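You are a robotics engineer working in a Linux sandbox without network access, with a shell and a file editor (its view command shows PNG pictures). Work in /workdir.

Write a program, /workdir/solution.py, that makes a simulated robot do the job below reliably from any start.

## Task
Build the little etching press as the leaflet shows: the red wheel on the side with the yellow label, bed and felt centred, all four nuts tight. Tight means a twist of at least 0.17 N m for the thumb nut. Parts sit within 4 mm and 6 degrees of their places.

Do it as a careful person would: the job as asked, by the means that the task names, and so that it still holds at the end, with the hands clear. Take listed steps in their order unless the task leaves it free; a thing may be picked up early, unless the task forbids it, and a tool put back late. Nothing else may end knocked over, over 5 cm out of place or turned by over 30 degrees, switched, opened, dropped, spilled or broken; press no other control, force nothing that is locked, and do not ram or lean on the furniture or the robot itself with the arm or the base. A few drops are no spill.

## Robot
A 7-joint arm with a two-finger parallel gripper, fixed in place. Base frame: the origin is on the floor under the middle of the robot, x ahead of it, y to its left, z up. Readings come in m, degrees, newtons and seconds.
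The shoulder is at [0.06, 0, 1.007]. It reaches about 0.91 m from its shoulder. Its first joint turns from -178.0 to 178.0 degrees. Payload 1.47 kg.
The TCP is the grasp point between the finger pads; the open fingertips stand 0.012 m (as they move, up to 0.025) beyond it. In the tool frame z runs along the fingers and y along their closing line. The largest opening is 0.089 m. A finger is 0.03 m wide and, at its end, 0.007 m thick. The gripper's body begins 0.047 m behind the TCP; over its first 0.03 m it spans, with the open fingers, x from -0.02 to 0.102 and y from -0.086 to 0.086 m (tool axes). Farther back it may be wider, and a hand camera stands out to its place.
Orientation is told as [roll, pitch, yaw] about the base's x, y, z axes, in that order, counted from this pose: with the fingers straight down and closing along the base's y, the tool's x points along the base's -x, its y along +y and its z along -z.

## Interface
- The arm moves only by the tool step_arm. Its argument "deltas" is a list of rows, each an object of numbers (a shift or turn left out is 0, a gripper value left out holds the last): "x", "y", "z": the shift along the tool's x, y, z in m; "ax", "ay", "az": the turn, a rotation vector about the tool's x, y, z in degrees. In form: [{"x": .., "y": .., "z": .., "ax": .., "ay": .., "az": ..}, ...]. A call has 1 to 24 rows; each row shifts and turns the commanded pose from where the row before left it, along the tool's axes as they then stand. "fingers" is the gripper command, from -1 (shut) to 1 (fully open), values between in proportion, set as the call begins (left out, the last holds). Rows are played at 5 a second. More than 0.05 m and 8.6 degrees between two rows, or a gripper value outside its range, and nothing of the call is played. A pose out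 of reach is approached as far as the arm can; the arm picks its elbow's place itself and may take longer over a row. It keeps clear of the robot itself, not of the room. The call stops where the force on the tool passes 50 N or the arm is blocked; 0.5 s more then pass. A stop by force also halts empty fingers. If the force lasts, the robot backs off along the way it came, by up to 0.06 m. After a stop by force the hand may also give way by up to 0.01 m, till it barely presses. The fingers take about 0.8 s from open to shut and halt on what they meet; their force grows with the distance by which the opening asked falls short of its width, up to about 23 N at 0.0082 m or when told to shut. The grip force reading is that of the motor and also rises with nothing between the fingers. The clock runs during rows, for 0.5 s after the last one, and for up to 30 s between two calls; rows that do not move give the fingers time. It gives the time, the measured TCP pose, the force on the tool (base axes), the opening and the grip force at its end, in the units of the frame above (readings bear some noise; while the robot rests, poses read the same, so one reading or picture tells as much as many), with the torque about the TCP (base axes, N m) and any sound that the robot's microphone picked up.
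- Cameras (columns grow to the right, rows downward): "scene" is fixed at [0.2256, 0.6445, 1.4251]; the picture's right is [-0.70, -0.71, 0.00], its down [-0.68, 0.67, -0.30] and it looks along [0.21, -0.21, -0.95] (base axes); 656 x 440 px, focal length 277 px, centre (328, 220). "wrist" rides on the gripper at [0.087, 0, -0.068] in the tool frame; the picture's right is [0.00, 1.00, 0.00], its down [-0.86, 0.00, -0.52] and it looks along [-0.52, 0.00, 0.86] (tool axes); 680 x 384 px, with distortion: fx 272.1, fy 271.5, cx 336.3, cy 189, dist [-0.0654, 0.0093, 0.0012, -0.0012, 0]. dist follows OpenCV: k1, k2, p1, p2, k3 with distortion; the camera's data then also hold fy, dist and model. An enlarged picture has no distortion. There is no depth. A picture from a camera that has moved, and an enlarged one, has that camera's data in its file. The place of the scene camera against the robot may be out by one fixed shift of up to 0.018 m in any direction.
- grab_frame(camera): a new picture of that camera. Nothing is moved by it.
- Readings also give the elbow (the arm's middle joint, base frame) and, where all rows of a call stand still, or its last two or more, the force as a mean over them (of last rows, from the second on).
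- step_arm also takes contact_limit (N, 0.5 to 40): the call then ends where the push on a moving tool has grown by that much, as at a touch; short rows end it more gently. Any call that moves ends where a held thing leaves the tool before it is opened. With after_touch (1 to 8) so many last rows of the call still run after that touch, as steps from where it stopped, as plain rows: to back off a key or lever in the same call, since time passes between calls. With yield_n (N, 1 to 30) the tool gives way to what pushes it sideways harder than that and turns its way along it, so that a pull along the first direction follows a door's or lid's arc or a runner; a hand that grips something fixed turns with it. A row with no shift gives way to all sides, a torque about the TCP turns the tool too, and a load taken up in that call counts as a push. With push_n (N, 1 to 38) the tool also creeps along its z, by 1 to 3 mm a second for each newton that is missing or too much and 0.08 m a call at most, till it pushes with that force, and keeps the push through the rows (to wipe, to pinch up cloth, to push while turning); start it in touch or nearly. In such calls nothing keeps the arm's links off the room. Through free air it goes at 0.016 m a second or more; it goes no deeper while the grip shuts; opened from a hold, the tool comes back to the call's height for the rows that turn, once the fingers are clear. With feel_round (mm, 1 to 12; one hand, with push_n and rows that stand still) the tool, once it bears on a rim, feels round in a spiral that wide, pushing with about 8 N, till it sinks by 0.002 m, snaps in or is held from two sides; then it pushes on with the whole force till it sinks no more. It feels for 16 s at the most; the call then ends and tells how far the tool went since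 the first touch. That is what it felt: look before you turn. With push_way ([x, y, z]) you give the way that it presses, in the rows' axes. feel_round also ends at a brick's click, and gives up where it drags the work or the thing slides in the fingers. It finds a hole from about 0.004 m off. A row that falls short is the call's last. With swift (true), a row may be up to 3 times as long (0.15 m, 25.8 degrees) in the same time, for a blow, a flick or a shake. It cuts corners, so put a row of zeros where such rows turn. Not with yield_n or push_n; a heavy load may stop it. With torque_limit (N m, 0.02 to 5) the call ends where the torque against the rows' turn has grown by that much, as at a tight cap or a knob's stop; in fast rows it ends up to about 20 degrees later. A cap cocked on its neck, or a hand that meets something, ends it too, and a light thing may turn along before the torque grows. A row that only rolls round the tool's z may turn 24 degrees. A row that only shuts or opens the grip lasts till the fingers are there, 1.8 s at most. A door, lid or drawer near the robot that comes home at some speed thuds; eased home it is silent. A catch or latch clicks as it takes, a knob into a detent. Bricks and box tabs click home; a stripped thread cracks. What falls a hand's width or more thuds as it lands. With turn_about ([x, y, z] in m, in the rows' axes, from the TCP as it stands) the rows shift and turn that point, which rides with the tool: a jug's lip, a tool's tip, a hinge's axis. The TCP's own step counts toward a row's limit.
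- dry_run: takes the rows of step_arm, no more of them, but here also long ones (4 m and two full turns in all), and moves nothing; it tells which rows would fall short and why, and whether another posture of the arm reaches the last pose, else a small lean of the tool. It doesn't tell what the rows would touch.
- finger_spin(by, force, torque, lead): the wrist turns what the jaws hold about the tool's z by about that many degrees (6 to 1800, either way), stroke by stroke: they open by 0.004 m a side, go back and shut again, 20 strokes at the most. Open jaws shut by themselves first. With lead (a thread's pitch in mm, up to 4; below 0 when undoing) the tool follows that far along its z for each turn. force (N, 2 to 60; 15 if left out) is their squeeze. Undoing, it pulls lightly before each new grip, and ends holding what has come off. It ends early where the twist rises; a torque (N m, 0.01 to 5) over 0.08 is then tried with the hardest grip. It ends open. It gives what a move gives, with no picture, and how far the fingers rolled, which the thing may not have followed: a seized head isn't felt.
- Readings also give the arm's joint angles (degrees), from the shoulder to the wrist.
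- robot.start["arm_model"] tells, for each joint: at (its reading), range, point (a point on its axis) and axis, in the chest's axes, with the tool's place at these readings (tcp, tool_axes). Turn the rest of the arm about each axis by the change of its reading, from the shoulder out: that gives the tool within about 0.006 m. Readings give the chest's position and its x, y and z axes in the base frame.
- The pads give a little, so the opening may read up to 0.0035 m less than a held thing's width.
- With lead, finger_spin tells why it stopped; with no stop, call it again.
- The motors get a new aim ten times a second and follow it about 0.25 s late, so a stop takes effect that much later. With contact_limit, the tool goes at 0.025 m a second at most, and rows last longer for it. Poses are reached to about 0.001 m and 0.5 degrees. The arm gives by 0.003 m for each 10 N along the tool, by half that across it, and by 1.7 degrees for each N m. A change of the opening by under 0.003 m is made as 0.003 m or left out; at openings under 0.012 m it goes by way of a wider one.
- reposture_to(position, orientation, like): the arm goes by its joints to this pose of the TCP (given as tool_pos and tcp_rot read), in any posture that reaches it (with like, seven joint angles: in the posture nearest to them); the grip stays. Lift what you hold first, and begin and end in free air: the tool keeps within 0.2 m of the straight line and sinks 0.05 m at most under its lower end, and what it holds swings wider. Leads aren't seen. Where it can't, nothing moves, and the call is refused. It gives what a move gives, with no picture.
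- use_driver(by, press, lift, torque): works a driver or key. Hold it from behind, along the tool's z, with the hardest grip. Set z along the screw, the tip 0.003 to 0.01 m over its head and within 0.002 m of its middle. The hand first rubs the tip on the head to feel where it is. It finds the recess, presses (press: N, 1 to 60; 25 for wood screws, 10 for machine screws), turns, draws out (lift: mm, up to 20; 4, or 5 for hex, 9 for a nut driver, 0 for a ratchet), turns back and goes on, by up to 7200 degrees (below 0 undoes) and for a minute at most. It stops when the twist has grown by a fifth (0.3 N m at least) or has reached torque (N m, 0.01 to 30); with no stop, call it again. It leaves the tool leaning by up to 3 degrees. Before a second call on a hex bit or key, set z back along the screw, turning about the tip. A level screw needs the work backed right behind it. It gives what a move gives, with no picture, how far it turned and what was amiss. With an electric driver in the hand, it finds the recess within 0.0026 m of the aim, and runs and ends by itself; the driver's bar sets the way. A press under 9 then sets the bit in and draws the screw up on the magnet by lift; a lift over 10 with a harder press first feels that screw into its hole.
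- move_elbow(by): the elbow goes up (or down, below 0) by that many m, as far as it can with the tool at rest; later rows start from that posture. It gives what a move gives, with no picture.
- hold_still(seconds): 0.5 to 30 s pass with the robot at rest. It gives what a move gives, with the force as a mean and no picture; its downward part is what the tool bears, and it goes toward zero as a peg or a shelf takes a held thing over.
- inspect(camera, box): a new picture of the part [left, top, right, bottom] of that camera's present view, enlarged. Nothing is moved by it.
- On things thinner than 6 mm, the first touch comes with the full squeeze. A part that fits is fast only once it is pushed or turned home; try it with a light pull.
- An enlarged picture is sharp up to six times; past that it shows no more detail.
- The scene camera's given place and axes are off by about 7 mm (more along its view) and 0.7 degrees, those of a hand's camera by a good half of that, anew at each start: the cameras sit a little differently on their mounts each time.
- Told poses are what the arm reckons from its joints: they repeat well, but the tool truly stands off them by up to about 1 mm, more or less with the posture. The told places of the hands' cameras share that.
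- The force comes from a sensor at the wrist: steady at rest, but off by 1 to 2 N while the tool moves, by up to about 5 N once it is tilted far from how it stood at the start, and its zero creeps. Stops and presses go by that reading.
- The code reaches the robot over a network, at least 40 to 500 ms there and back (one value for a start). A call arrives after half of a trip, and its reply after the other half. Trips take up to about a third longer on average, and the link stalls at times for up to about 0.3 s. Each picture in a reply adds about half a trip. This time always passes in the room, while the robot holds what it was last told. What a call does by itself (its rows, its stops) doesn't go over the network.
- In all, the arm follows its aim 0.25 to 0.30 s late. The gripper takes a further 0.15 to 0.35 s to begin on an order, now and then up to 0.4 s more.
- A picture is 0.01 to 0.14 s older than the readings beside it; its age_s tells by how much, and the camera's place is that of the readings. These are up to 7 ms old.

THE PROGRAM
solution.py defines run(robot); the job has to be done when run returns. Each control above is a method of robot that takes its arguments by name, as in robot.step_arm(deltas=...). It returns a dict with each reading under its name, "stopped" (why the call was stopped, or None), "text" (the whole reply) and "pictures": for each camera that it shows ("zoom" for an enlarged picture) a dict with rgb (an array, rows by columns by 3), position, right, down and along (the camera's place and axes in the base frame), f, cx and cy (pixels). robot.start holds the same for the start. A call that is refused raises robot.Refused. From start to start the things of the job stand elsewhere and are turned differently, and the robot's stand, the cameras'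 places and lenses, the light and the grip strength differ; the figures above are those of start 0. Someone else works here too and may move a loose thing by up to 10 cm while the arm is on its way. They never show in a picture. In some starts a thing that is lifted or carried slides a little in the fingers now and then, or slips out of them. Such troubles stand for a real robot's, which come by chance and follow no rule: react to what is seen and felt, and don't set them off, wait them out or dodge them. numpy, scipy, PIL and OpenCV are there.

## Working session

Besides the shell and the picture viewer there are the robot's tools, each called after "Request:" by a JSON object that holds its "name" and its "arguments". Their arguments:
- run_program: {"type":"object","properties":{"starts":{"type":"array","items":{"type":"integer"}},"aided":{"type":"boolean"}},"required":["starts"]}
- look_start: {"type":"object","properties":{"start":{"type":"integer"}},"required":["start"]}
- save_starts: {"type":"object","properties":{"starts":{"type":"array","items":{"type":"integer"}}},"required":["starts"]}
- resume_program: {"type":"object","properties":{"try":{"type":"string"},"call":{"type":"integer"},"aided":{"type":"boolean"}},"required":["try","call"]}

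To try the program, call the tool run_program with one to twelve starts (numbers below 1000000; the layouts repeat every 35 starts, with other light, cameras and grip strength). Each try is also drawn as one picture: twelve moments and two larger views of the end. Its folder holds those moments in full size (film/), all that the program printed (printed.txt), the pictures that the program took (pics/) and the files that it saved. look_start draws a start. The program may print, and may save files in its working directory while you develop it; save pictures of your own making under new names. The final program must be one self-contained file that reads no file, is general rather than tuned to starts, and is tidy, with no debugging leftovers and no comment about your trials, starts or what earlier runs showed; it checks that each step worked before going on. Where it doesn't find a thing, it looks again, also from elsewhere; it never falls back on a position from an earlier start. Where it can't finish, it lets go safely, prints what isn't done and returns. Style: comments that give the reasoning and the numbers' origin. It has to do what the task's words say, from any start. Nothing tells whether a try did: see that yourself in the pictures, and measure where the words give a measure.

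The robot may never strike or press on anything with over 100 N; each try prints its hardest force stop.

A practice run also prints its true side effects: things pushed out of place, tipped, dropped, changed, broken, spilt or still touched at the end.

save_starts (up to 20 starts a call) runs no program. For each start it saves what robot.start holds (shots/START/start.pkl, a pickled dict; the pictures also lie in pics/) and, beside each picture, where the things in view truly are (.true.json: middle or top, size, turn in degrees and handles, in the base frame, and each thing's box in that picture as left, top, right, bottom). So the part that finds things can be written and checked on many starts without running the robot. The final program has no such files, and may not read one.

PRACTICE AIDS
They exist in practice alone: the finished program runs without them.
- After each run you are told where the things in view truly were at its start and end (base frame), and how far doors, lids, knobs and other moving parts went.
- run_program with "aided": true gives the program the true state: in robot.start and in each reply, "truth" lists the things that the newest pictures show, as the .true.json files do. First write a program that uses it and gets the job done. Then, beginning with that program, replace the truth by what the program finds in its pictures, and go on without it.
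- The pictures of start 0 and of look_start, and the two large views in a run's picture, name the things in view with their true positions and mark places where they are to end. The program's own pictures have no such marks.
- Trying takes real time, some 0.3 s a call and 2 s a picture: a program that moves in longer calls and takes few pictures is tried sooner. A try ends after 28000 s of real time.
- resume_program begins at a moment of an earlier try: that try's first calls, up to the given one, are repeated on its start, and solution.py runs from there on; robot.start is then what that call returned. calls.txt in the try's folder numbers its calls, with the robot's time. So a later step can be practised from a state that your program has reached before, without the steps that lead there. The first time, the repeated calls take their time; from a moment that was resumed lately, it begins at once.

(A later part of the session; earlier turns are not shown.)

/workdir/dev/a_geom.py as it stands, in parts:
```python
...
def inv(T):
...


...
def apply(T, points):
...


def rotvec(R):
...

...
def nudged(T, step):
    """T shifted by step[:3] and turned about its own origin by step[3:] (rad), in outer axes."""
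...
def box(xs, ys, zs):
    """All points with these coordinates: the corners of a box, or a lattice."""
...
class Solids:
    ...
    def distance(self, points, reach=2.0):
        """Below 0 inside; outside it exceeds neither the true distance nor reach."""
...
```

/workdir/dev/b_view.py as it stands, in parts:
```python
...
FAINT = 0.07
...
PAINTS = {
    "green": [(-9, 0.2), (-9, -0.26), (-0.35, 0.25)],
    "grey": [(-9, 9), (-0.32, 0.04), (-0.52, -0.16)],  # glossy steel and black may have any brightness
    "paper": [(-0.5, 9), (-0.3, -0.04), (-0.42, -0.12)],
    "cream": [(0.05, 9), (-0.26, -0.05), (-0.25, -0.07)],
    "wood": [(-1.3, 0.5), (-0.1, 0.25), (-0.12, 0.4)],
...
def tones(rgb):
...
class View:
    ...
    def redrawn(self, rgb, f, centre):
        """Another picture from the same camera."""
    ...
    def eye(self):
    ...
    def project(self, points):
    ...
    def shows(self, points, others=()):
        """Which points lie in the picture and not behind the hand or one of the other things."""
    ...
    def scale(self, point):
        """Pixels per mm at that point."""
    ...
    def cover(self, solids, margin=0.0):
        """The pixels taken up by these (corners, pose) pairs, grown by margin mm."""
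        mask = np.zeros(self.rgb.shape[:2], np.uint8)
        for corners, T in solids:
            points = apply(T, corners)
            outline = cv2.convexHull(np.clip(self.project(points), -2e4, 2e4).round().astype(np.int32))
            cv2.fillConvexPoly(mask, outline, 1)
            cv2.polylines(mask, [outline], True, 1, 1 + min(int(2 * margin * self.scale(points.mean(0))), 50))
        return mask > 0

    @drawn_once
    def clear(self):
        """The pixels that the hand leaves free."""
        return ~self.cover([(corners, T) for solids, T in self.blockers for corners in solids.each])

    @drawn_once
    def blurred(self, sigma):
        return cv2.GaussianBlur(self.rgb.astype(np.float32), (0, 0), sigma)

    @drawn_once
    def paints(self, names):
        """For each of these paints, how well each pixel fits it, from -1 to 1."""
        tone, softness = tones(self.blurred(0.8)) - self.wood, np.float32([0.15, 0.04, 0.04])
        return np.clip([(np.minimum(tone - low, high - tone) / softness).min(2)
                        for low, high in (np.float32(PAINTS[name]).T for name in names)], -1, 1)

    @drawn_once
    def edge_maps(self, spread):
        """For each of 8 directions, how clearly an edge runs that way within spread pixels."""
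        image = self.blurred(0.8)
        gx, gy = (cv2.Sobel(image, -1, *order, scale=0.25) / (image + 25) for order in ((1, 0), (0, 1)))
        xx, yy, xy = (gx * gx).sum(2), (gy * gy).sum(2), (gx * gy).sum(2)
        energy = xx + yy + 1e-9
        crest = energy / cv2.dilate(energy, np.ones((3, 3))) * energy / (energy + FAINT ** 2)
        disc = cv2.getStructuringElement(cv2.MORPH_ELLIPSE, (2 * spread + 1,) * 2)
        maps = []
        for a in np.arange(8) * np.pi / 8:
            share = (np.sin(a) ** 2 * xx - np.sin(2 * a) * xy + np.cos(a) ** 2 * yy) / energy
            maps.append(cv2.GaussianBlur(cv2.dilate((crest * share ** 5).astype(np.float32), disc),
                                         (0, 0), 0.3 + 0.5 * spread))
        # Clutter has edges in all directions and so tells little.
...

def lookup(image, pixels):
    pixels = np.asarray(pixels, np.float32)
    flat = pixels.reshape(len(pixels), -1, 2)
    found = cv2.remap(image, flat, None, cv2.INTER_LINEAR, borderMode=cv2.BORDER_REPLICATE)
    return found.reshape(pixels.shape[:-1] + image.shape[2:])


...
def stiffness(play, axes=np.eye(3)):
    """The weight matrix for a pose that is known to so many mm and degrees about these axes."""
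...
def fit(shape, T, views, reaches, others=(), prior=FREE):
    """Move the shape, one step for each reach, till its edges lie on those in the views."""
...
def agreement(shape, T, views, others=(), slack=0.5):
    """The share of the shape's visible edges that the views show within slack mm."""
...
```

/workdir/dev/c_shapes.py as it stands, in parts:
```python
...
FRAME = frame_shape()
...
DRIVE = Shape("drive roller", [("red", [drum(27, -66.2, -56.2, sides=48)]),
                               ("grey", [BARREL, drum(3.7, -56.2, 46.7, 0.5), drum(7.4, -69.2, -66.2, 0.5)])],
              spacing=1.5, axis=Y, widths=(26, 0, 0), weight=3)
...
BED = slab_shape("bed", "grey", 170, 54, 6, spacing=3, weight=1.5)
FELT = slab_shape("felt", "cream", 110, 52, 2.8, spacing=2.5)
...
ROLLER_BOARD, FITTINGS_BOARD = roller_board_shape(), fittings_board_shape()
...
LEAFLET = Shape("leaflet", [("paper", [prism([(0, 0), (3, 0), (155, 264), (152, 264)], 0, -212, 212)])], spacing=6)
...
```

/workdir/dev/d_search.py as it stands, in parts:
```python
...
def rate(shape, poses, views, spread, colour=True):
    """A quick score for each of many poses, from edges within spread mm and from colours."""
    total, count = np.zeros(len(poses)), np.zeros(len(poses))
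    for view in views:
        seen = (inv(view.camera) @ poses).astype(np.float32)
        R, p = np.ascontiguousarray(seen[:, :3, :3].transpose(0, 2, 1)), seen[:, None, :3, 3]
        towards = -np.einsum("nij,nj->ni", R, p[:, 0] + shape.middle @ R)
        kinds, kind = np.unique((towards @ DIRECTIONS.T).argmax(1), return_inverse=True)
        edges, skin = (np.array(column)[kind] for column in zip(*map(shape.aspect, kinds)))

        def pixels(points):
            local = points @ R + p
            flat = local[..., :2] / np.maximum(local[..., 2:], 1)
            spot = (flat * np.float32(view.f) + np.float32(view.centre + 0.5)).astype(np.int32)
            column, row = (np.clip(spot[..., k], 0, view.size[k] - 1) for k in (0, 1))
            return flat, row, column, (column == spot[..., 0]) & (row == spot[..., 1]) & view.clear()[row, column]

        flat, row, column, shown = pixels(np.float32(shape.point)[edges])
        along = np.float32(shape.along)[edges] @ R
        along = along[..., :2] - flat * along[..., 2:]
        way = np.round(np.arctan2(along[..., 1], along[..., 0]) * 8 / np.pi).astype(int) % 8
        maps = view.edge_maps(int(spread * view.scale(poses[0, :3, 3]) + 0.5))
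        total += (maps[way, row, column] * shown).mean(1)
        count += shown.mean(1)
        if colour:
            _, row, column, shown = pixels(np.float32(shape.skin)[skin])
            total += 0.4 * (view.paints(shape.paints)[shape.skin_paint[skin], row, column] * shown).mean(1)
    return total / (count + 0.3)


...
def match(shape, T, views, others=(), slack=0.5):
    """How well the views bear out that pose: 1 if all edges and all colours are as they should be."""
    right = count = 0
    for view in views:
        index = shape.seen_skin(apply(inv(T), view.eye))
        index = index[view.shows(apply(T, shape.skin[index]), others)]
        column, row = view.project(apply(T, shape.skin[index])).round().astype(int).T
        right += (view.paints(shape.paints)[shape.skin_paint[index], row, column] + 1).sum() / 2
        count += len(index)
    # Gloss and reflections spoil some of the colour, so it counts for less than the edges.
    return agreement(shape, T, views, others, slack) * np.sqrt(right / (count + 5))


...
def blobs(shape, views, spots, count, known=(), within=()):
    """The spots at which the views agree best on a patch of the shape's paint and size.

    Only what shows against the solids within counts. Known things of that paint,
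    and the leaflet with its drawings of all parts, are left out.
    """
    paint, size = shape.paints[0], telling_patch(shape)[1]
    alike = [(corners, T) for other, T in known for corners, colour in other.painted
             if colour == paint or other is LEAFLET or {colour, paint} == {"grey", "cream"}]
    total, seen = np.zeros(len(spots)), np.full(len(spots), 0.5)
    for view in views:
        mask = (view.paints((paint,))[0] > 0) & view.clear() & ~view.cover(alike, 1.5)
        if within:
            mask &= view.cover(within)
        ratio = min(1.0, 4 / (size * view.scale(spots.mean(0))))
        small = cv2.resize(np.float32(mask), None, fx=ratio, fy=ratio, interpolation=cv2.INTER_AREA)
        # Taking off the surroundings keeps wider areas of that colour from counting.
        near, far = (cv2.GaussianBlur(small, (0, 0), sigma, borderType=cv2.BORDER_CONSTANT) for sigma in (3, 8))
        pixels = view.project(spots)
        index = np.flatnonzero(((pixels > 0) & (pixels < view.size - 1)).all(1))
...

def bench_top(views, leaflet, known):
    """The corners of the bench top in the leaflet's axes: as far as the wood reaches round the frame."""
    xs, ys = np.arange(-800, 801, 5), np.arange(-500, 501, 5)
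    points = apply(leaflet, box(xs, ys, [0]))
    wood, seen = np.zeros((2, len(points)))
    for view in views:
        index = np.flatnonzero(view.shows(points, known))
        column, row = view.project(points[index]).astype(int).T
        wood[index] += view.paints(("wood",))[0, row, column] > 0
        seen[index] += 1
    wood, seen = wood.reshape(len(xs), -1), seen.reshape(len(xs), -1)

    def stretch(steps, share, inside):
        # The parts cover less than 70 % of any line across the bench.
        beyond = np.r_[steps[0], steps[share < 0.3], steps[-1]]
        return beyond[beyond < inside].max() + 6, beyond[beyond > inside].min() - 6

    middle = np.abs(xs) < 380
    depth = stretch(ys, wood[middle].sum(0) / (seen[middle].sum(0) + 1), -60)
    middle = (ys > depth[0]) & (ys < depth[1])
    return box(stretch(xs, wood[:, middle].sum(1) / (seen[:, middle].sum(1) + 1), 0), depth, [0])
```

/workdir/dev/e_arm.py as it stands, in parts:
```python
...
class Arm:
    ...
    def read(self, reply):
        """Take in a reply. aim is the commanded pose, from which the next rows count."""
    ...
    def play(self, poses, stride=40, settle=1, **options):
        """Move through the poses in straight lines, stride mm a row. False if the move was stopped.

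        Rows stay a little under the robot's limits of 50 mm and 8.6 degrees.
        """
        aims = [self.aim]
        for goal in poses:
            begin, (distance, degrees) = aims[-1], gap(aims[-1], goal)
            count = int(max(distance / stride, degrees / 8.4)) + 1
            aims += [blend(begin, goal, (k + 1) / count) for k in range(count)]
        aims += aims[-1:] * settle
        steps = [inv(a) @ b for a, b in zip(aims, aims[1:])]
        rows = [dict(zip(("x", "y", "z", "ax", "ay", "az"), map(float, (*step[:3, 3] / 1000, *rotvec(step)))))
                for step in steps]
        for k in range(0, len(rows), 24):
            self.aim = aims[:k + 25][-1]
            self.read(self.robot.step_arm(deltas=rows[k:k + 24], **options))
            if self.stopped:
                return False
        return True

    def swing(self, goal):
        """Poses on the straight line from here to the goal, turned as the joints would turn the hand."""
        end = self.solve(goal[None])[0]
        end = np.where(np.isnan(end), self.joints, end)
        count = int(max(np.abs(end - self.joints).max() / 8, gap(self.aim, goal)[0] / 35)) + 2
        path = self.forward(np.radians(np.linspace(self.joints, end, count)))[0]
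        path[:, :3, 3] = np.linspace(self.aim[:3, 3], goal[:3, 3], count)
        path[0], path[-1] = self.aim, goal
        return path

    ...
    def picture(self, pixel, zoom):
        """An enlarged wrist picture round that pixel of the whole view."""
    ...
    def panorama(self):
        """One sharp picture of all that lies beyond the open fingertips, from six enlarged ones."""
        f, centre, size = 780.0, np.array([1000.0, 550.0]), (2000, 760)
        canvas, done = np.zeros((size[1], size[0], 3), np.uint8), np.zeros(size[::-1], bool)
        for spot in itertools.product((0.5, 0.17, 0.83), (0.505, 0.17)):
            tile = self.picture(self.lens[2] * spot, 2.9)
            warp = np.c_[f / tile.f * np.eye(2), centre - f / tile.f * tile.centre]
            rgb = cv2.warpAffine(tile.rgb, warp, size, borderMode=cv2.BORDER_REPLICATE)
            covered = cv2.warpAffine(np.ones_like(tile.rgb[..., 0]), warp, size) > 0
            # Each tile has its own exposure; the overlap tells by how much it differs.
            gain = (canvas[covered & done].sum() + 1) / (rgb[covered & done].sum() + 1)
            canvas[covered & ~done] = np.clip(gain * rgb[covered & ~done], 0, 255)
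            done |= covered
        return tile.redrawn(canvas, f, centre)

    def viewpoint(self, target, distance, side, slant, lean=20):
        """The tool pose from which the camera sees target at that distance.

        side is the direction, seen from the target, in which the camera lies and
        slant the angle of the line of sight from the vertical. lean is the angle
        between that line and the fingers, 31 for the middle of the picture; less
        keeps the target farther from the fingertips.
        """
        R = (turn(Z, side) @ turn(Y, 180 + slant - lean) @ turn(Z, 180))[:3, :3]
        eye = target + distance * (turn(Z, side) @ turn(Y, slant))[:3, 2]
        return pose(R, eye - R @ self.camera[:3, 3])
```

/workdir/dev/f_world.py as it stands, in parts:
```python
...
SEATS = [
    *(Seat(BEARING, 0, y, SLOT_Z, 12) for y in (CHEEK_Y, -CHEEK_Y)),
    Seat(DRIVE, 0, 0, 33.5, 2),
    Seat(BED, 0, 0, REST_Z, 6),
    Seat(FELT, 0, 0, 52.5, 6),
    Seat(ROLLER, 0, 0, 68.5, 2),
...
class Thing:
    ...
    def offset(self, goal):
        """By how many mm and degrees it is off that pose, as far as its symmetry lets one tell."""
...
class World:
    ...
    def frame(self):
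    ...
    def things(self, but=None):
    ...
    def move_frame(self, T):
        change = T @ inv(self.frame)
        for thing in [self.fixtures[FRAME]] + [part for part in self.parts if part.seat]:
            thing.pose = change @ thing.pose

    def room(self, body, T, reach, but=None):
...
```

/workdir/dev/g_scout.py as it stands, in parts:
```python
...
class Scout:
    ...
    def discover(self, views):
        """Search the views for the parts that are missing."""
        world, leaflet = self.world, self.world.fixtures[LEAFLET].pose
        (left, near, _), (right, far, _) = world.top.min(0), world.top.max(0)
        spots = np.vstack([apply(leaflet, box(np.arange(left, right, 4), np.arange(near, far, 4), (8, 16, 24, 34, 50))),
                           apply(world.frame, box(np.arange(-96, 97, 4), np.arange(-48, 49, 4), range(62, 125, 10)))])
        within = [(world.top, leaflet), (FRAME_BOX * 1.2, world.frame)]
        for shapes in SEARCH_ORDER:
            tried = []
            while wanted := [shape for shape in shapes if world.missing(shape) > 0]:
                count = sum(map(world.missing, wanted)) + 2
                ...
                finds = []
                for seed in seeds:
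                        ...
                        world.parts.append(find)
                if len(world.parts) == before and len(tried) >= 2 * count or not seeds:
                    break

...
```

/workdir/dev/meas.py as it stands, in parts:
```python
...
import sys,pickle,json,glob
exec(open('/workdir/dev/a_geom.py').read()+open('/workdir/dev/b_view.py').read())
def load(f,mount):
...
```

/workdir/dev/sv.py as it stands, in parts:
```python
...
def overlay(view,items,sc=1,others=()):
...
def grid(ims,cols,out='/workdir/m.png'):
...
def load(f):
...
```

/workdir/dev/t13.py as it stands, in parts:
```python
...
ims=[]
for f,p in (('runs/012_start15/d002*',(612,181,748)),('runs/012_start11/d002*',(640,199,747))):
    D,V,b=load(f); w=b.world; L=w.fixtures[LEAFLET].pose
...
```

Request:
{"name": "run_program", "arguments": {"starts": [0], "aided": true}}

```text
start 0: the program ran to its end; ended at 176 s after 106 calls; force stops 0; side effects: none; picture: runs/013_start0/film.png
truly, at the start (base frame, m): press frame middle [0.364, 0.51, 0.795], turned 133.0 degrees; drive roller middle [0.233, 0.589, 0.778], turned -45.0 degrees; press bed middle [0.217, 0.74, 0.76], turned -45.0 degrees; felt pad middle [0.131, 0.7, 0.758], turned -62.0 degrees; top roller middle [0.144, 0.613, 0.761], turned -31.0 degrees; brass bearing middle [0.46, 0.431, 0.748], turned -36.0 degrees; pressure block middle [0.486, 0.374, 0.756], turned -68.0 degrees; yoke bar middle [0.547, 0.41, 0.761], turned -45.0 degrees; brass bearing middle [0.519, 0.344, 0.756], turned -45.0 degrees; pressure block middle [0.628, 0.199, 0.748], turned -163.0 degrees; yoke bar middle [0.622, 0.335, 0.761], turned -45.0 degrees; thumb nut middle [0.434, 0.336, 0.755], turned -45.0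 degrees; thumb nut middle [0.467, 0.278, 0.755], turned 97.0 degrees; thumb nut middle [0.514, 0.249, 0.755], turned -4.0 degrees; thumb nut middle [0.586, 0.224, 0.755], turned 79.0 degrees; roller board middle [0.189, 0.67, 0.756], turned -45.0 degrees
truly, at the end (base frame, m): press frame middle [0.364, 0.51, 0.795], turned 133.0 degrees; drive roller middle [0.233, 0.589, 0.778], turned -45.0 degrees; press bed middle [0.217, 0.74, 0.76], turned -45.0 degrees; felt pad middle [0.131, 0.7, 0.758], turned -62.0 degrees; top roller middle [0.144, 0.613, 0.761], turned -31.0 degrees; brass bearing middle [0.46, 0.431, 0.748], turned -36.0 degrees; pressure block middle [0.486, 0.374, 0.756], turned -68.0 degrees; yoke bar middle [0.547, 0.41, 0.761], turned -45.0 degrees; brass bearing middle [0.519, 0.344, 0.756], turned -45.0 degrees; pressure block middle [0.628, 0.199, 0.748], turned -163.0 degrees; yoke bar middle [0.622, 0.335, 0.761], turned -45.0 degrees; thumb nut middle [0.434, 0.336, 0.755], turned -45.0 degrees; thumb nut middle [0.467, 0.278, 0.755], turned 97.0 degrees; thumb nut middle [0.514, 0.249, 0.755], turned -4.0 degrees; thumb nut middle [0.586, 0.224, 0.755], turned 79.0 degrees; press leaflet middle [0.525, 0.652, 0.873], turned -45.0 degrees
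{} -8.16 -36.0 [ -7.    0.1 -36.3] []
{} 8.16 36.0 [ 6.3  0.4 36.5] []
{} -0.96 -34.56 [  0.3   0.  -33.8] []
{} 0.96 34.56 [ 0.2 -0.2 33.2] []
{} -3.84 -30.240000000000002 [ -4.2   0.2 -30.3] []
{} 3.84 30.240000000000002 [ 3.7 -0.3 30.7] []
{} -6.24 -24.0 [ -6.7  -0.2 -23.6] []
{} 6.24 24.0 [ 7.1  0.4 23.9] []
{'contact_limit': 10} -8.16 -36.0 [ -6.8   0.2 -35.9] []
{'contact_limit': 10} 8.16 36.0 [ 6.5 -0.1 35.3] []
{'contact_limit': 10} -0.96 -34.56 [  0.3   0.2 -32.8] []
{'contact_limit': 10} 0.96 34.56 [-0.3 -0.5 33. ] []
{'contact_limit': 10} -3.84 -30.240000000000002 [ -4.5   0.2 -31.3] []
{'contact_limit': 10} 3.84 30.240000000000002 [ 4.7  0.2 31.5] []
{'contact_limit': 10} -6.24 -24.0 [ -7.2  -0.8 -24.1] []
{'contact_limit': 10} 6.24 24.0 [ 6.4  0.4 24. ] []
there [-0.87  0.15 -0.29] [ 0.02  0.1  -0.1 ] [  68.7   17.1  -10.9   80.2    6.8   94.5 -162.3]
[  0.3  -0.4 -29.7] [  1.   -0.1 -29.6] [  0.3    0.09 -29.9 ] [ 0.1  0.  -0. ] [  71.8   16.8  -14.3   85.7    7.7   89.5 -163.3]
[  0.2  -0.6 -60.3] [  1.1   0.  -60.3] [  0.46   0.07 -59.98] [0. 0. 0.] [  71.5   17.   -13.7   90.5    7.6   84.6 -163.5]
[  0.2  -0.5 -90.1] [  0.8  -0.2 -90.2] [  0.53   0.02 -90.03] [ 0.1  0.1 -0. ] [  71.1   17.7  -13.    94.4    7.8   80.  -163.8]
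there [-0.25  0.23 -0.25] [-0.3  0.1  0. ] [  74.9   -2.8  -10.8  109.5   -5.8   62.3 -153.9]
[  0.3  -0.5 -30.2] [  0.5   0.1 -30.6] [  0.1    0.07 -30.07] [-0.2  0.2  0. ] [  74.4   -2.1  -10.6  113.8   -5.8   57.5 -153.6]
[  0.5  -0.1 -60.2] [  0.6   0.5 -60.2] [  0.2    0.15 -60.1 ] [-0.2  0.1  0. ] [  73.9   -0.9  -10.3  117.4   -5.8   52.6 -153.4]
[  0.3  -0.5 -90.4] [  0.5   0.  -90.6] [  0.26   0.12 -90.2 ] [-0.2  0.2  0. ] [  73.4    0.7  -10.   120.8   -5.9   47.7 -153.1]
```

```bash
cd /workdir && cat > dev/t15.py <<'E'
exec(open('/workdir/dev/sv.py').read())
np.set_printoptions(suppress=True,precision=2,linewidth=200)
D,V,b=load(sys.argv[1]); w=b.world; p=D['list'][D['index']]
for v in V: print(apply(inv(w.frame),v.eye), v.scale(p.middle))
seat=min([s for s in SEATS if s.shape is p.shape],key=lambda s:p.offset(w.frame@s.pose)[0])
o=w.things(p)
T=fit(p.shape,w.frame@seat.pose,V,(2,1.5,1,.7,.5),o,stiffness([3,3,.05,.02,.02,3]))
print(match(p.shape,p.pose,V,o),match(p.shape,T,V,o),(inv(w.frame)@T)[:3,3])
grid([overlay(v,[(p.shape,U)],1.4,o) for U in (p.pose,T) for v in V],2)
E
python3 dev/t15.py 'runs/012_start10/d019*'
```

```text
[-154.79   49.08  224.54] 2.5696226482250335
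[153.94  50.91 225.25] 2.601788611184525
0.7774407854269153 0.553285513815425 [-0.14  0.12 52.49]
```

View /workdir/m.png

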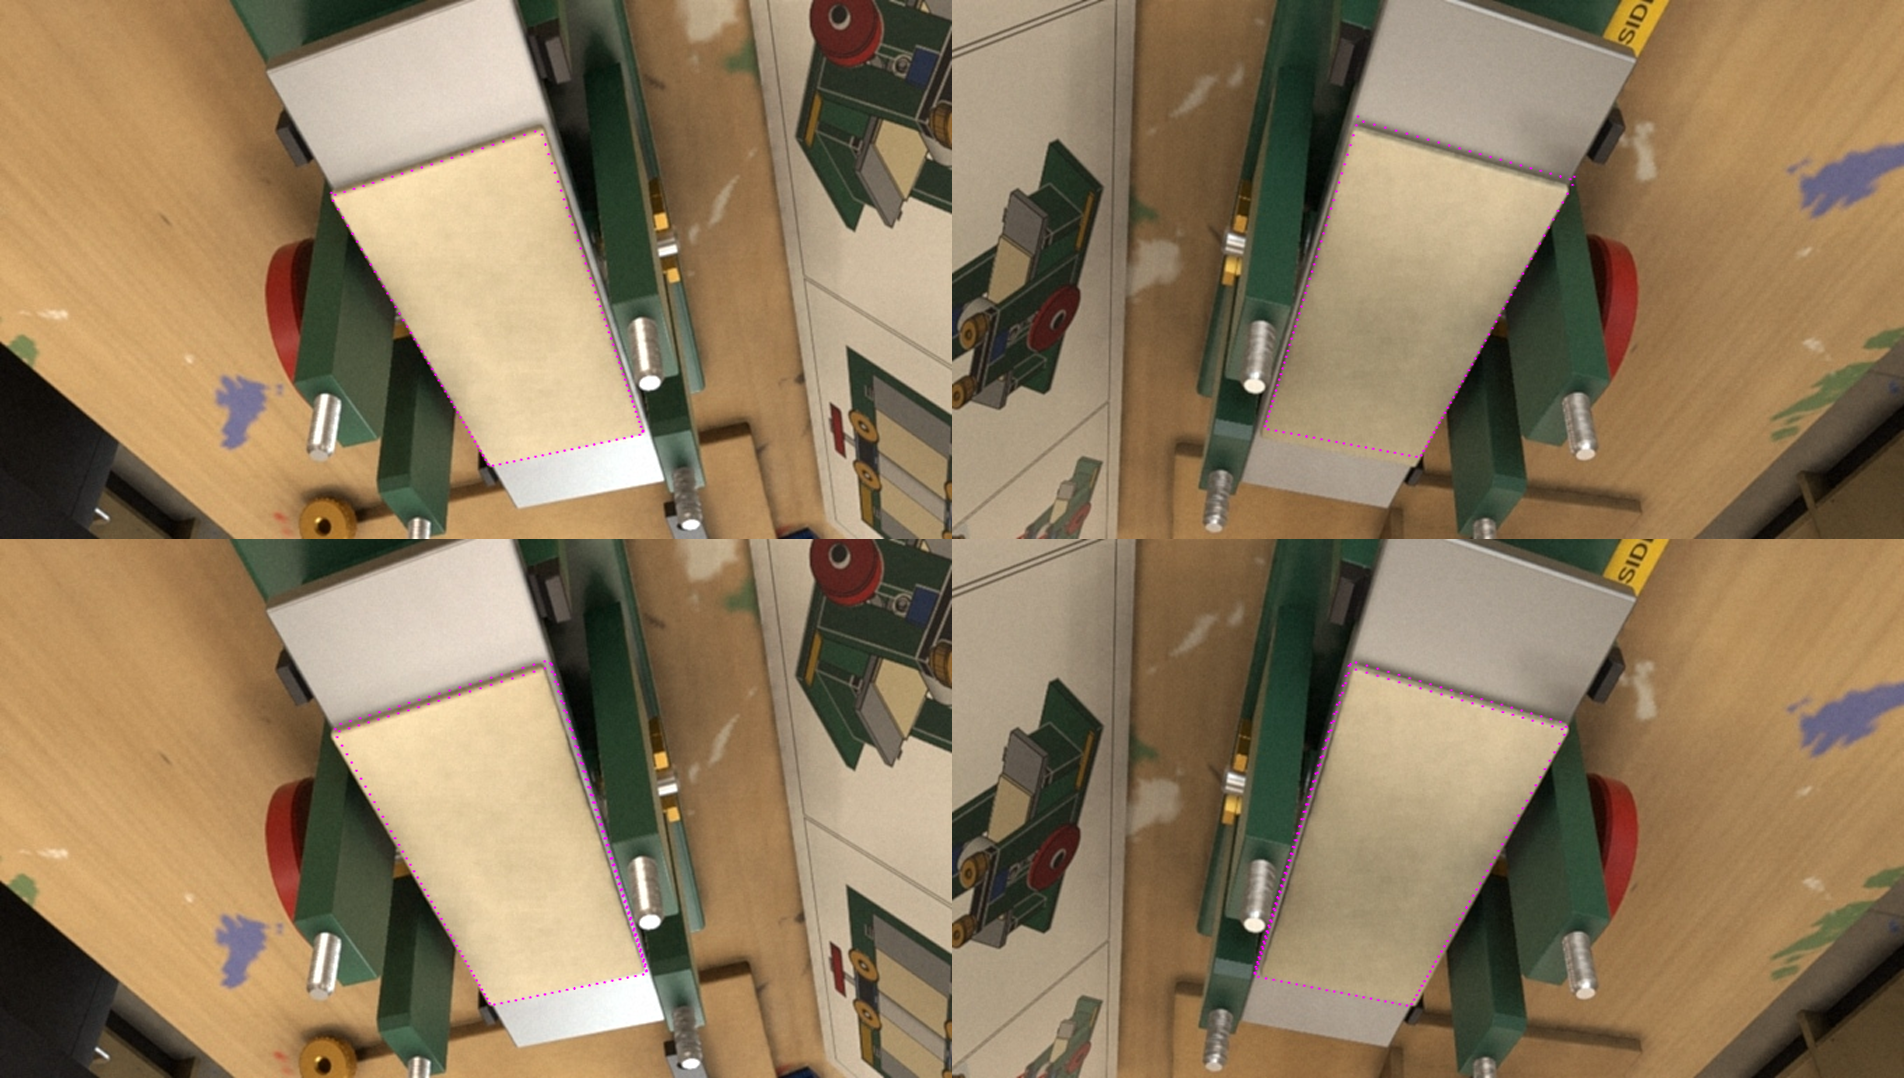

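```bash
cd /workdir && cat > dev/ed.py <<'E'
def sub(f,a,b):
    f='/workdir/dev/'+f; s=open(f).read(); assert s.count(a)==1,(f,s.count(a),a); open(f,'w').write(s.replace(a,b))
def between(f,a,b,new):
    f='/workdir/dev/'+f; s=open(f).read(); assert s.count(a)==1,(f,s.count(a),a); i=s.index(a); j=s.index(b,i+1) if b else len(s); open(f,'w').write(s[:i]+new+s[j:])
E
python3 - <<'E'
exec(open('/workdir/dev/ed.py').read())
between('e_arm.py','''        aims += aims[-1:] * settle''','''    def swing''','''        aims = aims[1:] + aims[-1:] * settle
        for first in range(0, len(aims), 24):
            rows = []
            for aim in aims[first:first + 24]:
                # The robot rounds each row to 0.1 mm, so what is lost is carried over to the next.
                step = inv(self.aim) @ aim
                mm, degrees = step[:3, 3].round(1), rotvec(step).round(1)
                self.aim = self.aim @ nudged(np.eye(4), np.r_[mm, np.radians(degrees)])
                rows.append(dict(zip(("x", "y", "z", "ax", "ay", "az"), map(float, (*mm / 1000, *degrees)))))
            self.read(self.robot.step_arm(deltas=rows, **options))
            if self.stopped:
                return False
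        return True

''')
sub('e_arm.py','''            count = int(max(distance / stride, degrees / 8.4)) + 1''','''            count = int(max(distance / stride, degrees / 8)) + 1''')
between('e_arm.py','''        canvas, done = np.zeros''','''    def viewpoint''','''        canvas, gains = np.zeros((size[1], size[0], 3), np.float32), np.zeros(size[::-1], np.float32)
        for spot in itertools.product((0.5, 0.17, 0.83), (0.505, 0.17)):
            tile = self.picture(self.lens[2] * spot, 2.9)
            warp = np.c_[f / tile.f * np.eye(2), centre - f / tile.f * tile.centre]
            rgb = cv2.warpAffine(tile.rgb, warp, size, borderMode=cv2.BORDER_REPLICATE)
            covered = cv2.warpAffine(np.ones_like(tile.rgb[..., 0]), warp, size) > 0
            # Each tile has its own exposure; the overlap tells by how much it differs.
            old, new = covered & (gains > 0), covered & (gains == 0)
            gain = (canvas[old].sum() + 1) / (rgb[old].sum() + 1)
            canvas[new], gains[new] = gain * rgb[new], gain
        # Away from the seams each tile gets its exposure back, so that bright places stay in range.
        canvas /= cv2.blur(np.where(gains > 0, gains, 1), (301, 301))[..., None]
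        return tile.redrawn(np.uint8(np.minimum(canvas, 255)), f, centre)

''')
sub('f_world.py','''        for thing in [self.fixtures[FRAME]] + [part for part in self.parts if part.seat]:
            thing.pose = change @ thing.pose
''','''        self.fixtures[FRAME].pose = T
        for part in self.parts:
            if part.seat:
                part.pose = change @ part.pose
''')
between('b_view.py','''    @drawn_once
    def edge_maps''','''def lookup''','''    @drawn_once
    def edges(self):
        """For each of 8 directions, how clearly an edge runs that way at each pixel, from 0 to 127."""
        image = self.blurred(0.8)
        gx, gy = (cv2.Sobel(image, -1, *order, scale=0.25) / (image + 25) for order in ((1, 0), (0, 1)))
        xx, yy, xy = (np.einsum("ijk,ijk->ij", a, b) for a, b in ((gx, gx), (gy, gy), (gx, gy)))
        energy = xx + yy + 1e-9
        crest = 127 * energy / cv2.dilate(energy, np.ones((3, 3))) * energy / (energy + FAINT ** 2)
        return [np.uint8(crest * ((np.sin(a) ** 2 * xx - np.sin(2 * a) * xy + np.cos(a) ** 2 * yy) / energy) ** 5 + 0.5)
                for a in np.float32(np.arange(8) * np.pi / 8)]

    @drawn_once
    def edge_maps(self, spread):
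        """The same for edges within spread pixels. A wide spread needs only every step-th pixel."""
        step = spread // 4 + 1
        disc = cv2.getStructuringElement(cv2.MORPH_ELLIPSE, (2 * round(spread / step - 0.5 + 0.5 / step) + 1,) * 2)
        pooled = [cv2.dilate(edges, np.ones((step, step)), anchor=(0, 0))[::step, ::step] for edges in self.edges()]
        maps = np.array([cv2.GaussianBlur(cv2.dilate(edges, disc), (0, 0), (0.3 + 0.5 * spread) / step) for edges in pooled])
        # Clutter has edges in all directions and so tells little.
        return np.int8(maps) - np.int8(maps.sum(0, np.int16) // 16), step


''')
sub('b_view.py','''        tone, softness = tones(self.blurred(0.8)) - self.wood, np.float32([0.15, 0.04, 0.04])
        return np.clip([(np.minimum(tone - low, high - tone) / softness).min(2)
                        for low, high in (np.float32(PAINTS[name]).T for name in names)], -1, 1)
''','''        planes, softness = cv2.split(tones(self.blurred(0.8)) - self.wood), (0.15, 0.04, 0.04)
        fits = [np.min([np.minimum(plane - low, high - plane) / soft
                        for plane, (low, high), soft in zip(planes, PAINTS[name], softness)], 0) for name in names]
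        return np.float16(np.clip(fits, -1, 1))
''')
sub('d_search.py','''        maps = view.edge_maps(int(spread * view.scale(poses[0, :3, 3]) + 0.5))
        total += (maps[way, row, column] * shown).mean(1)
''','''        maps, step = view.edge_maps(int(spread * view.scale(poses[0, :3, 3]) + 0.5))
        total += (maps[way, row // step, column // step] * shown).mean(1) / 127
''')
sub('d_search.py','''        right += (view.paints(shape.paints)[shape.skin_paint[index], row, column] + 1).sum() / 2
        count += len(index)
    # Gloss and reflections spoil some of the colour, so it counts for less than the edges.
    return agreement(shape, T, views, others, slack) * np.sqrt(right / (count + 5))
''','''        right += (view.paints(shape.paints)[shape.skin_paint[index], row, column] + 1).sum(dtype=float) / 2
        count += len(index)
    # Edges that lie inside another thing are hidden, but speak against the pose all the same.
    depth = -np.min([other.distance(apply(inv(U) @ T, shape.point)) for other, U in others] or [0], 0)
    buried = np.clip((depth - 0.8) / 1.5, 0, 1).mean()
    # Gloss and reflections spoil some of the colour, so it counts for less than the edges.
    return agreement(shape, T, views, others, slack) * np.sqrt(right / (count + 5)) * (1 - buried)
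''')
sub('d_search.py','''or {colour, paint} == {"grey", "cream"}]''','''or {colour, paint} in ({"grey", "cream"}, {"brass", "yellow"})]''')
between('d_search.py','def bench_top',None,'''def bench_top(views, leaflet, known):
    """The corners of the bench top in the leaflet's axes: as far as no darker floor shows."""
    xs, ys = np.arange(-700, 701, 5), np.arange(-400, 251, 5)
    points = apply(leaflet, box(xs, ys, [0]))
    floor, seen = np.zeros((2, len(points)))
    for view in views:
        pixels = view.project(points)
        index = np.flatnonzero(((pixels > 0) & (pixels < view.size - 1)).all(1))
        column, row = pixels[index].astype(int).T
        free = (view.clear() & ~view.cover([(shape.corners, T) for shape, T in known]))[row, column]
        dark = tones(view.rgb[row, column])[:, 0] < view.wood[0] - 0.2
        floor[index] += free & dark & (view.paints(("wood",))[0, row, column] <= 0)
        seen[index] += free
    floor, seen = floor.reshape(len(xs), -1), seen.reshape(len(xs), -1)

    def stretch(steps, floor, seen, inside):
        # The parts cover less than 70 % of any line across the bench.
        beyond = np.r_[steps[0], steps[floor >= 0.7 * seen], steps[-1]]
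        return beyond[beyond < inside].max() + 6, beyond[beyond > inside].min() - 6

    middle = np.abs(xs) < 400
    depth = stretch(ys, floor[middle].sum(0), seen[middle].sum(0), -60)
    middle = (ys > depth[0]) & (ys < depth[1])
    return box(stretch(xs, floor[:, middle].sum(1), seen[:, middle].sum(1), 0), depth, [0])


''')
E
for s in 15 11; do python3 dev/t14.py $s | cut -c1-600 | head -22 | sed 's/np.float64//g' & done; wait
```

```text
import 92 0.655006042
load 116
top 276 [-584. -279.    0.] [534.  79.   0.]
discover 401 67.5381873 [('drive roller', (0.55)), ('bed', (0.53)), ('felt', (0.65)), ('top roller', (0.59)), ('yoke bar', (0.58)), ('yoke bar', (0.58)), ('pressure block', (0.63)), ('pressure block', (0.6)), ('bearing', (0.58)), ('bearing', (0.57)), ('thumb nut', (0.53)), ('thumb nut', (0.52)), ('thumb nut', (0.5)), ('thumb nut', (0.45))]
boards 401 69.931776619
         21274487 function calls (21267525 primitive calls) in 69.275 seconds

   Ordered by: internal time
   List reduced from 322 to 14 due to restriction <14>

   ncalls  tottime  percall  cumtime  percall filename:lineno(function)
     1442   15.346    0.011   34.787    0.024 /workdir/dev/d_search.py:11(rate)
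    10838   10.233    0.001   11.607    0.001 /workdir/dev/d_search.py:21(pixels)
   580252    7.937    0.000    7.937    0.000 {method 'reduce' of 'numpy.ufunc' objects}
    41752    4.576    0.000    9.169    0.000 /workdir/dev/a_geom.py:160(hides)
    83504    3.486    0.000    3.486    0.000 {method 'reduceat' of 'numpy.ufunc' objects}
    10073    1.437    0.000    4.703    0.000 /workdir/dev/b_view.py:185(match_edges)
    12336    1.378    0.000   13.733    0.001 /workdir/dev/a_geom.py:173(in_sight)
   322915    1.296    0.000    1.362    0.000 /workdir/dev/a_geom.py:53(apply)
import 91 0.629128732
load 115
top 278 [-559. -274.    0.] [559.  84.   0.]
discover 388 88.734075132 [('drive roller', (0.5)), ('bed', (0.53)), ('top roller', (0.46)), ('yoke bar', (0.58)), ('yoke bar', (0.58)), ('pressure block', (0.58)), ('pressure block', (0.56)), ('bearing', (0.59)), ('bearing', (0.58)), ('thumb nut', (0.53)), ('thumb nut', (0.52)), ('thumb nut', (0.5)), ('thumb nut', (0.49))]
boards 388 91.274096339
         25034688 function calls (25025800 primitive calls) in 90.750 seconds

   Ordered by: internal time
   List reduced from 322 to 14 due to restriction <14>

   ncalls  tottime  percall  cumtime  percall filename:lineno(function)
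     1949   20.531    0.011   46.188    0.024 /workdir/dev/d_search.py:11(rate)
    14192   14.045    0.001   15.915    0.001 /workdir/dev/d_search.py:21(pixels)
   704111   11.138    0.000   11.138    0.000 {method 'reduce' of 'numpy.ufunc' objects}
    52765    5.502    0.000   11.057    0.000 /workdir/dev/a_geom.py:160(hides)
   105530    4.146    0.000    4.146    0.000 {method 'reduceat' of 'numpy.ufunc' objects}
    12784    1.872    0.000    6.102    0.000 /workdir/dev/b_view.py:185(match_edges)
    16120    1.584    0.000   16.121    0.001 /workdir/dev/a_geom.py:173(in_sight)
   379597    1.537    0.000    1.616    0.000 /workdir/dev/a_geom.py:53(apply)
```

```bash
cd /workdir && cat > dev/t16.py <<'E'
exec(open('/workdir/dev/sv.py').read())
np.set_printoptions(suppress=True,precision=2,linewidth=200)
D,V,b=load('runs/012_start15/d002*'); w=b.world; f=[p for p in w.parts if p.shape is FELT][0]; w.parts=[p for p in w.parts if p.shape in (DRIVE,BED)]; del w.fixtures[ROLLER_BOARD],w.fixtures[FITTINGS_BOARD]
L=w.fixtures[LEAFLET].pose; w.top=bench_top(V,L,w.things())
(left, near, _), (right, far, _) = w.top.min(0), w.top.max(0)
spots = apply(L, box(np.arange(left, right, 4), np.arange(near, far, 4), (8, 16, 24, 34, 50)))
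print(apply(inv(L),f.middle))
print(apply(inv(L),blobs(FELT,V,spots,12,w.things(),[(w.top,L)])))
grid([cv2.resize(np.hstack([v.rgb[...,::-1],np.uint8((np.float32(v.paints(('cream',))[0])+1)*127)[...,None].repeat(3,2)]),None,fx=.4,fy=.4,interpolation=cv2.INTER_AREA) for v in V],1)
E
python3 dev/t16.py
```

```text
[-310.21 -162.65   17.39]
[[ 297.   26.    8.]
 [ 349.   26.    8.]
 [ 485.   18.    8.]
 [ 249.   18.   50.]
 [ 433.   26.   24.]
 [ 389.   -6.    8.]
 [ 505.  -30.    8.]
 [ 401. -158.    8.]
 [ 457.  -22.   50.]
 [ 329.  -18.   50.]
 [ 505.  -82.    8.]
 [ 409. -210.    8.]]
```

View /workdir/m.png

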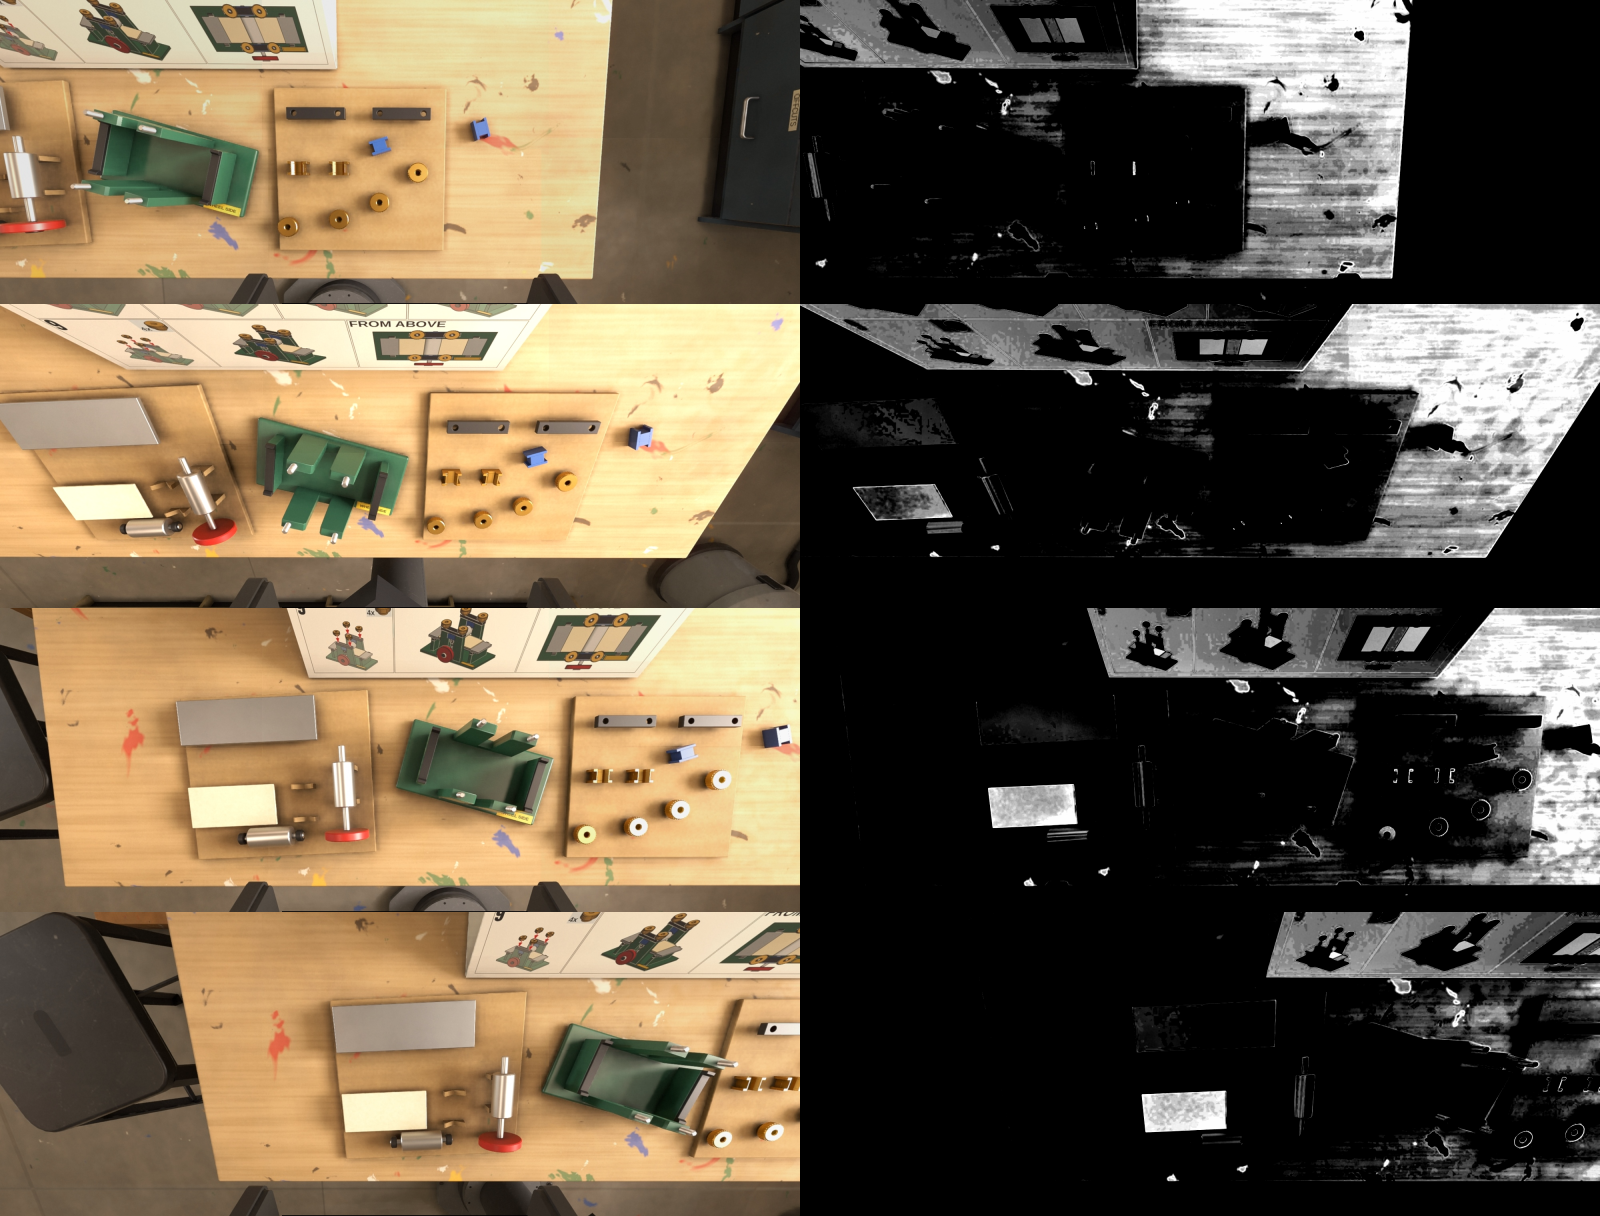

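```bash
cd /workdir && python3 - <<'E'
exec(open('/workdir/dev/ed.py').read())
sub('b_view.py','''    @drawn_once
    def edges(self):''','''    @drawn_once
    def striking(self):
        """The pixels that differ in tone from their wide surroundings, as glaring wood does not."""
        step = round(self.f / 65)
        ground = cv2.resize(cv2.medianBlur(np.ascontiguousarray(self.rgb[::step, ::step]), 35), self.size)
        return np.abs(tones(self.blurred(0.8)) - tones(ground)) @ np.float32([1, 1, 1]) > 0.15

    @drawn_once
    def edges(self):''')
sub('d_search.py','''(view.paints((paint,))[0] > 0) & view.clear() & ~view.cover(alike, 1.5)''','''(view.paints((paint,))[0] > 0) & view.striking() & view.clear() & ~view.cover(alike, 1.5)''')
sub('g_scout.py','''len(tried) >= 2 * count or not seeds''','''len(tried) >= 3 * count or not seeds''')
E
sed -i '$d' dev/t16.py; python3 dev/t16.py | head -6
for s in 15 0; do python3 dev/t14.py $s | cut -c1-600 | head -5 | sed 's/np.float64//g' & done; wait
```

```text
[-310.21 -162.65   17.39]
[[-307. -166.    8.]
 [ 517. -230.    8.]
 [ 389. -238.    8.]
 [-259. -158.   50.]
 [-359. -166.    8.]
import 92 0.733689792
load 115
top 279 [-559. -274.    0.] [559.  84.   0.]
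discover 399 70.201986823 [('drive roller', (0.5)), ('bed', (0.53)), ('felt', (0.57)), ('top roller', (0.46)), ('yoke bar', (0.58)), ('yoke bar', (0.58)), ('pressure block', (0.58)), ('pressure block', (0.56)), ('bearing', (0.59)), ('bearing', (0.58)), ('thumb nut', (0.53)), ('thumb nut', (0.52)), ('thumb nut', (0.5)), ('thumb nut', (0.49))]
boards 399 72.787864349
import 92 0.717390817
load 115
top 279 [-559. -274.    0.] [694.  89.   0.]
discover 400 71.197867398 [('drive roller', (0.48)), ('bed', (0.47)), ('felt', (0.68)), ('top roller', (0.46)), ('yoke bar', (0.61)), ('yoke bar', (0.55)), ('pressure block', (0.55)), ('pressure block', (0.49)), ('bearing', (0.6)), ('bearing', (0.58)), ('thumb nut', (0.53)), ('thumb nut', (0.5)), ('thumb nut', (0.49)), ('thumb nut', (0.49))]
boards 400 73.733101902
```

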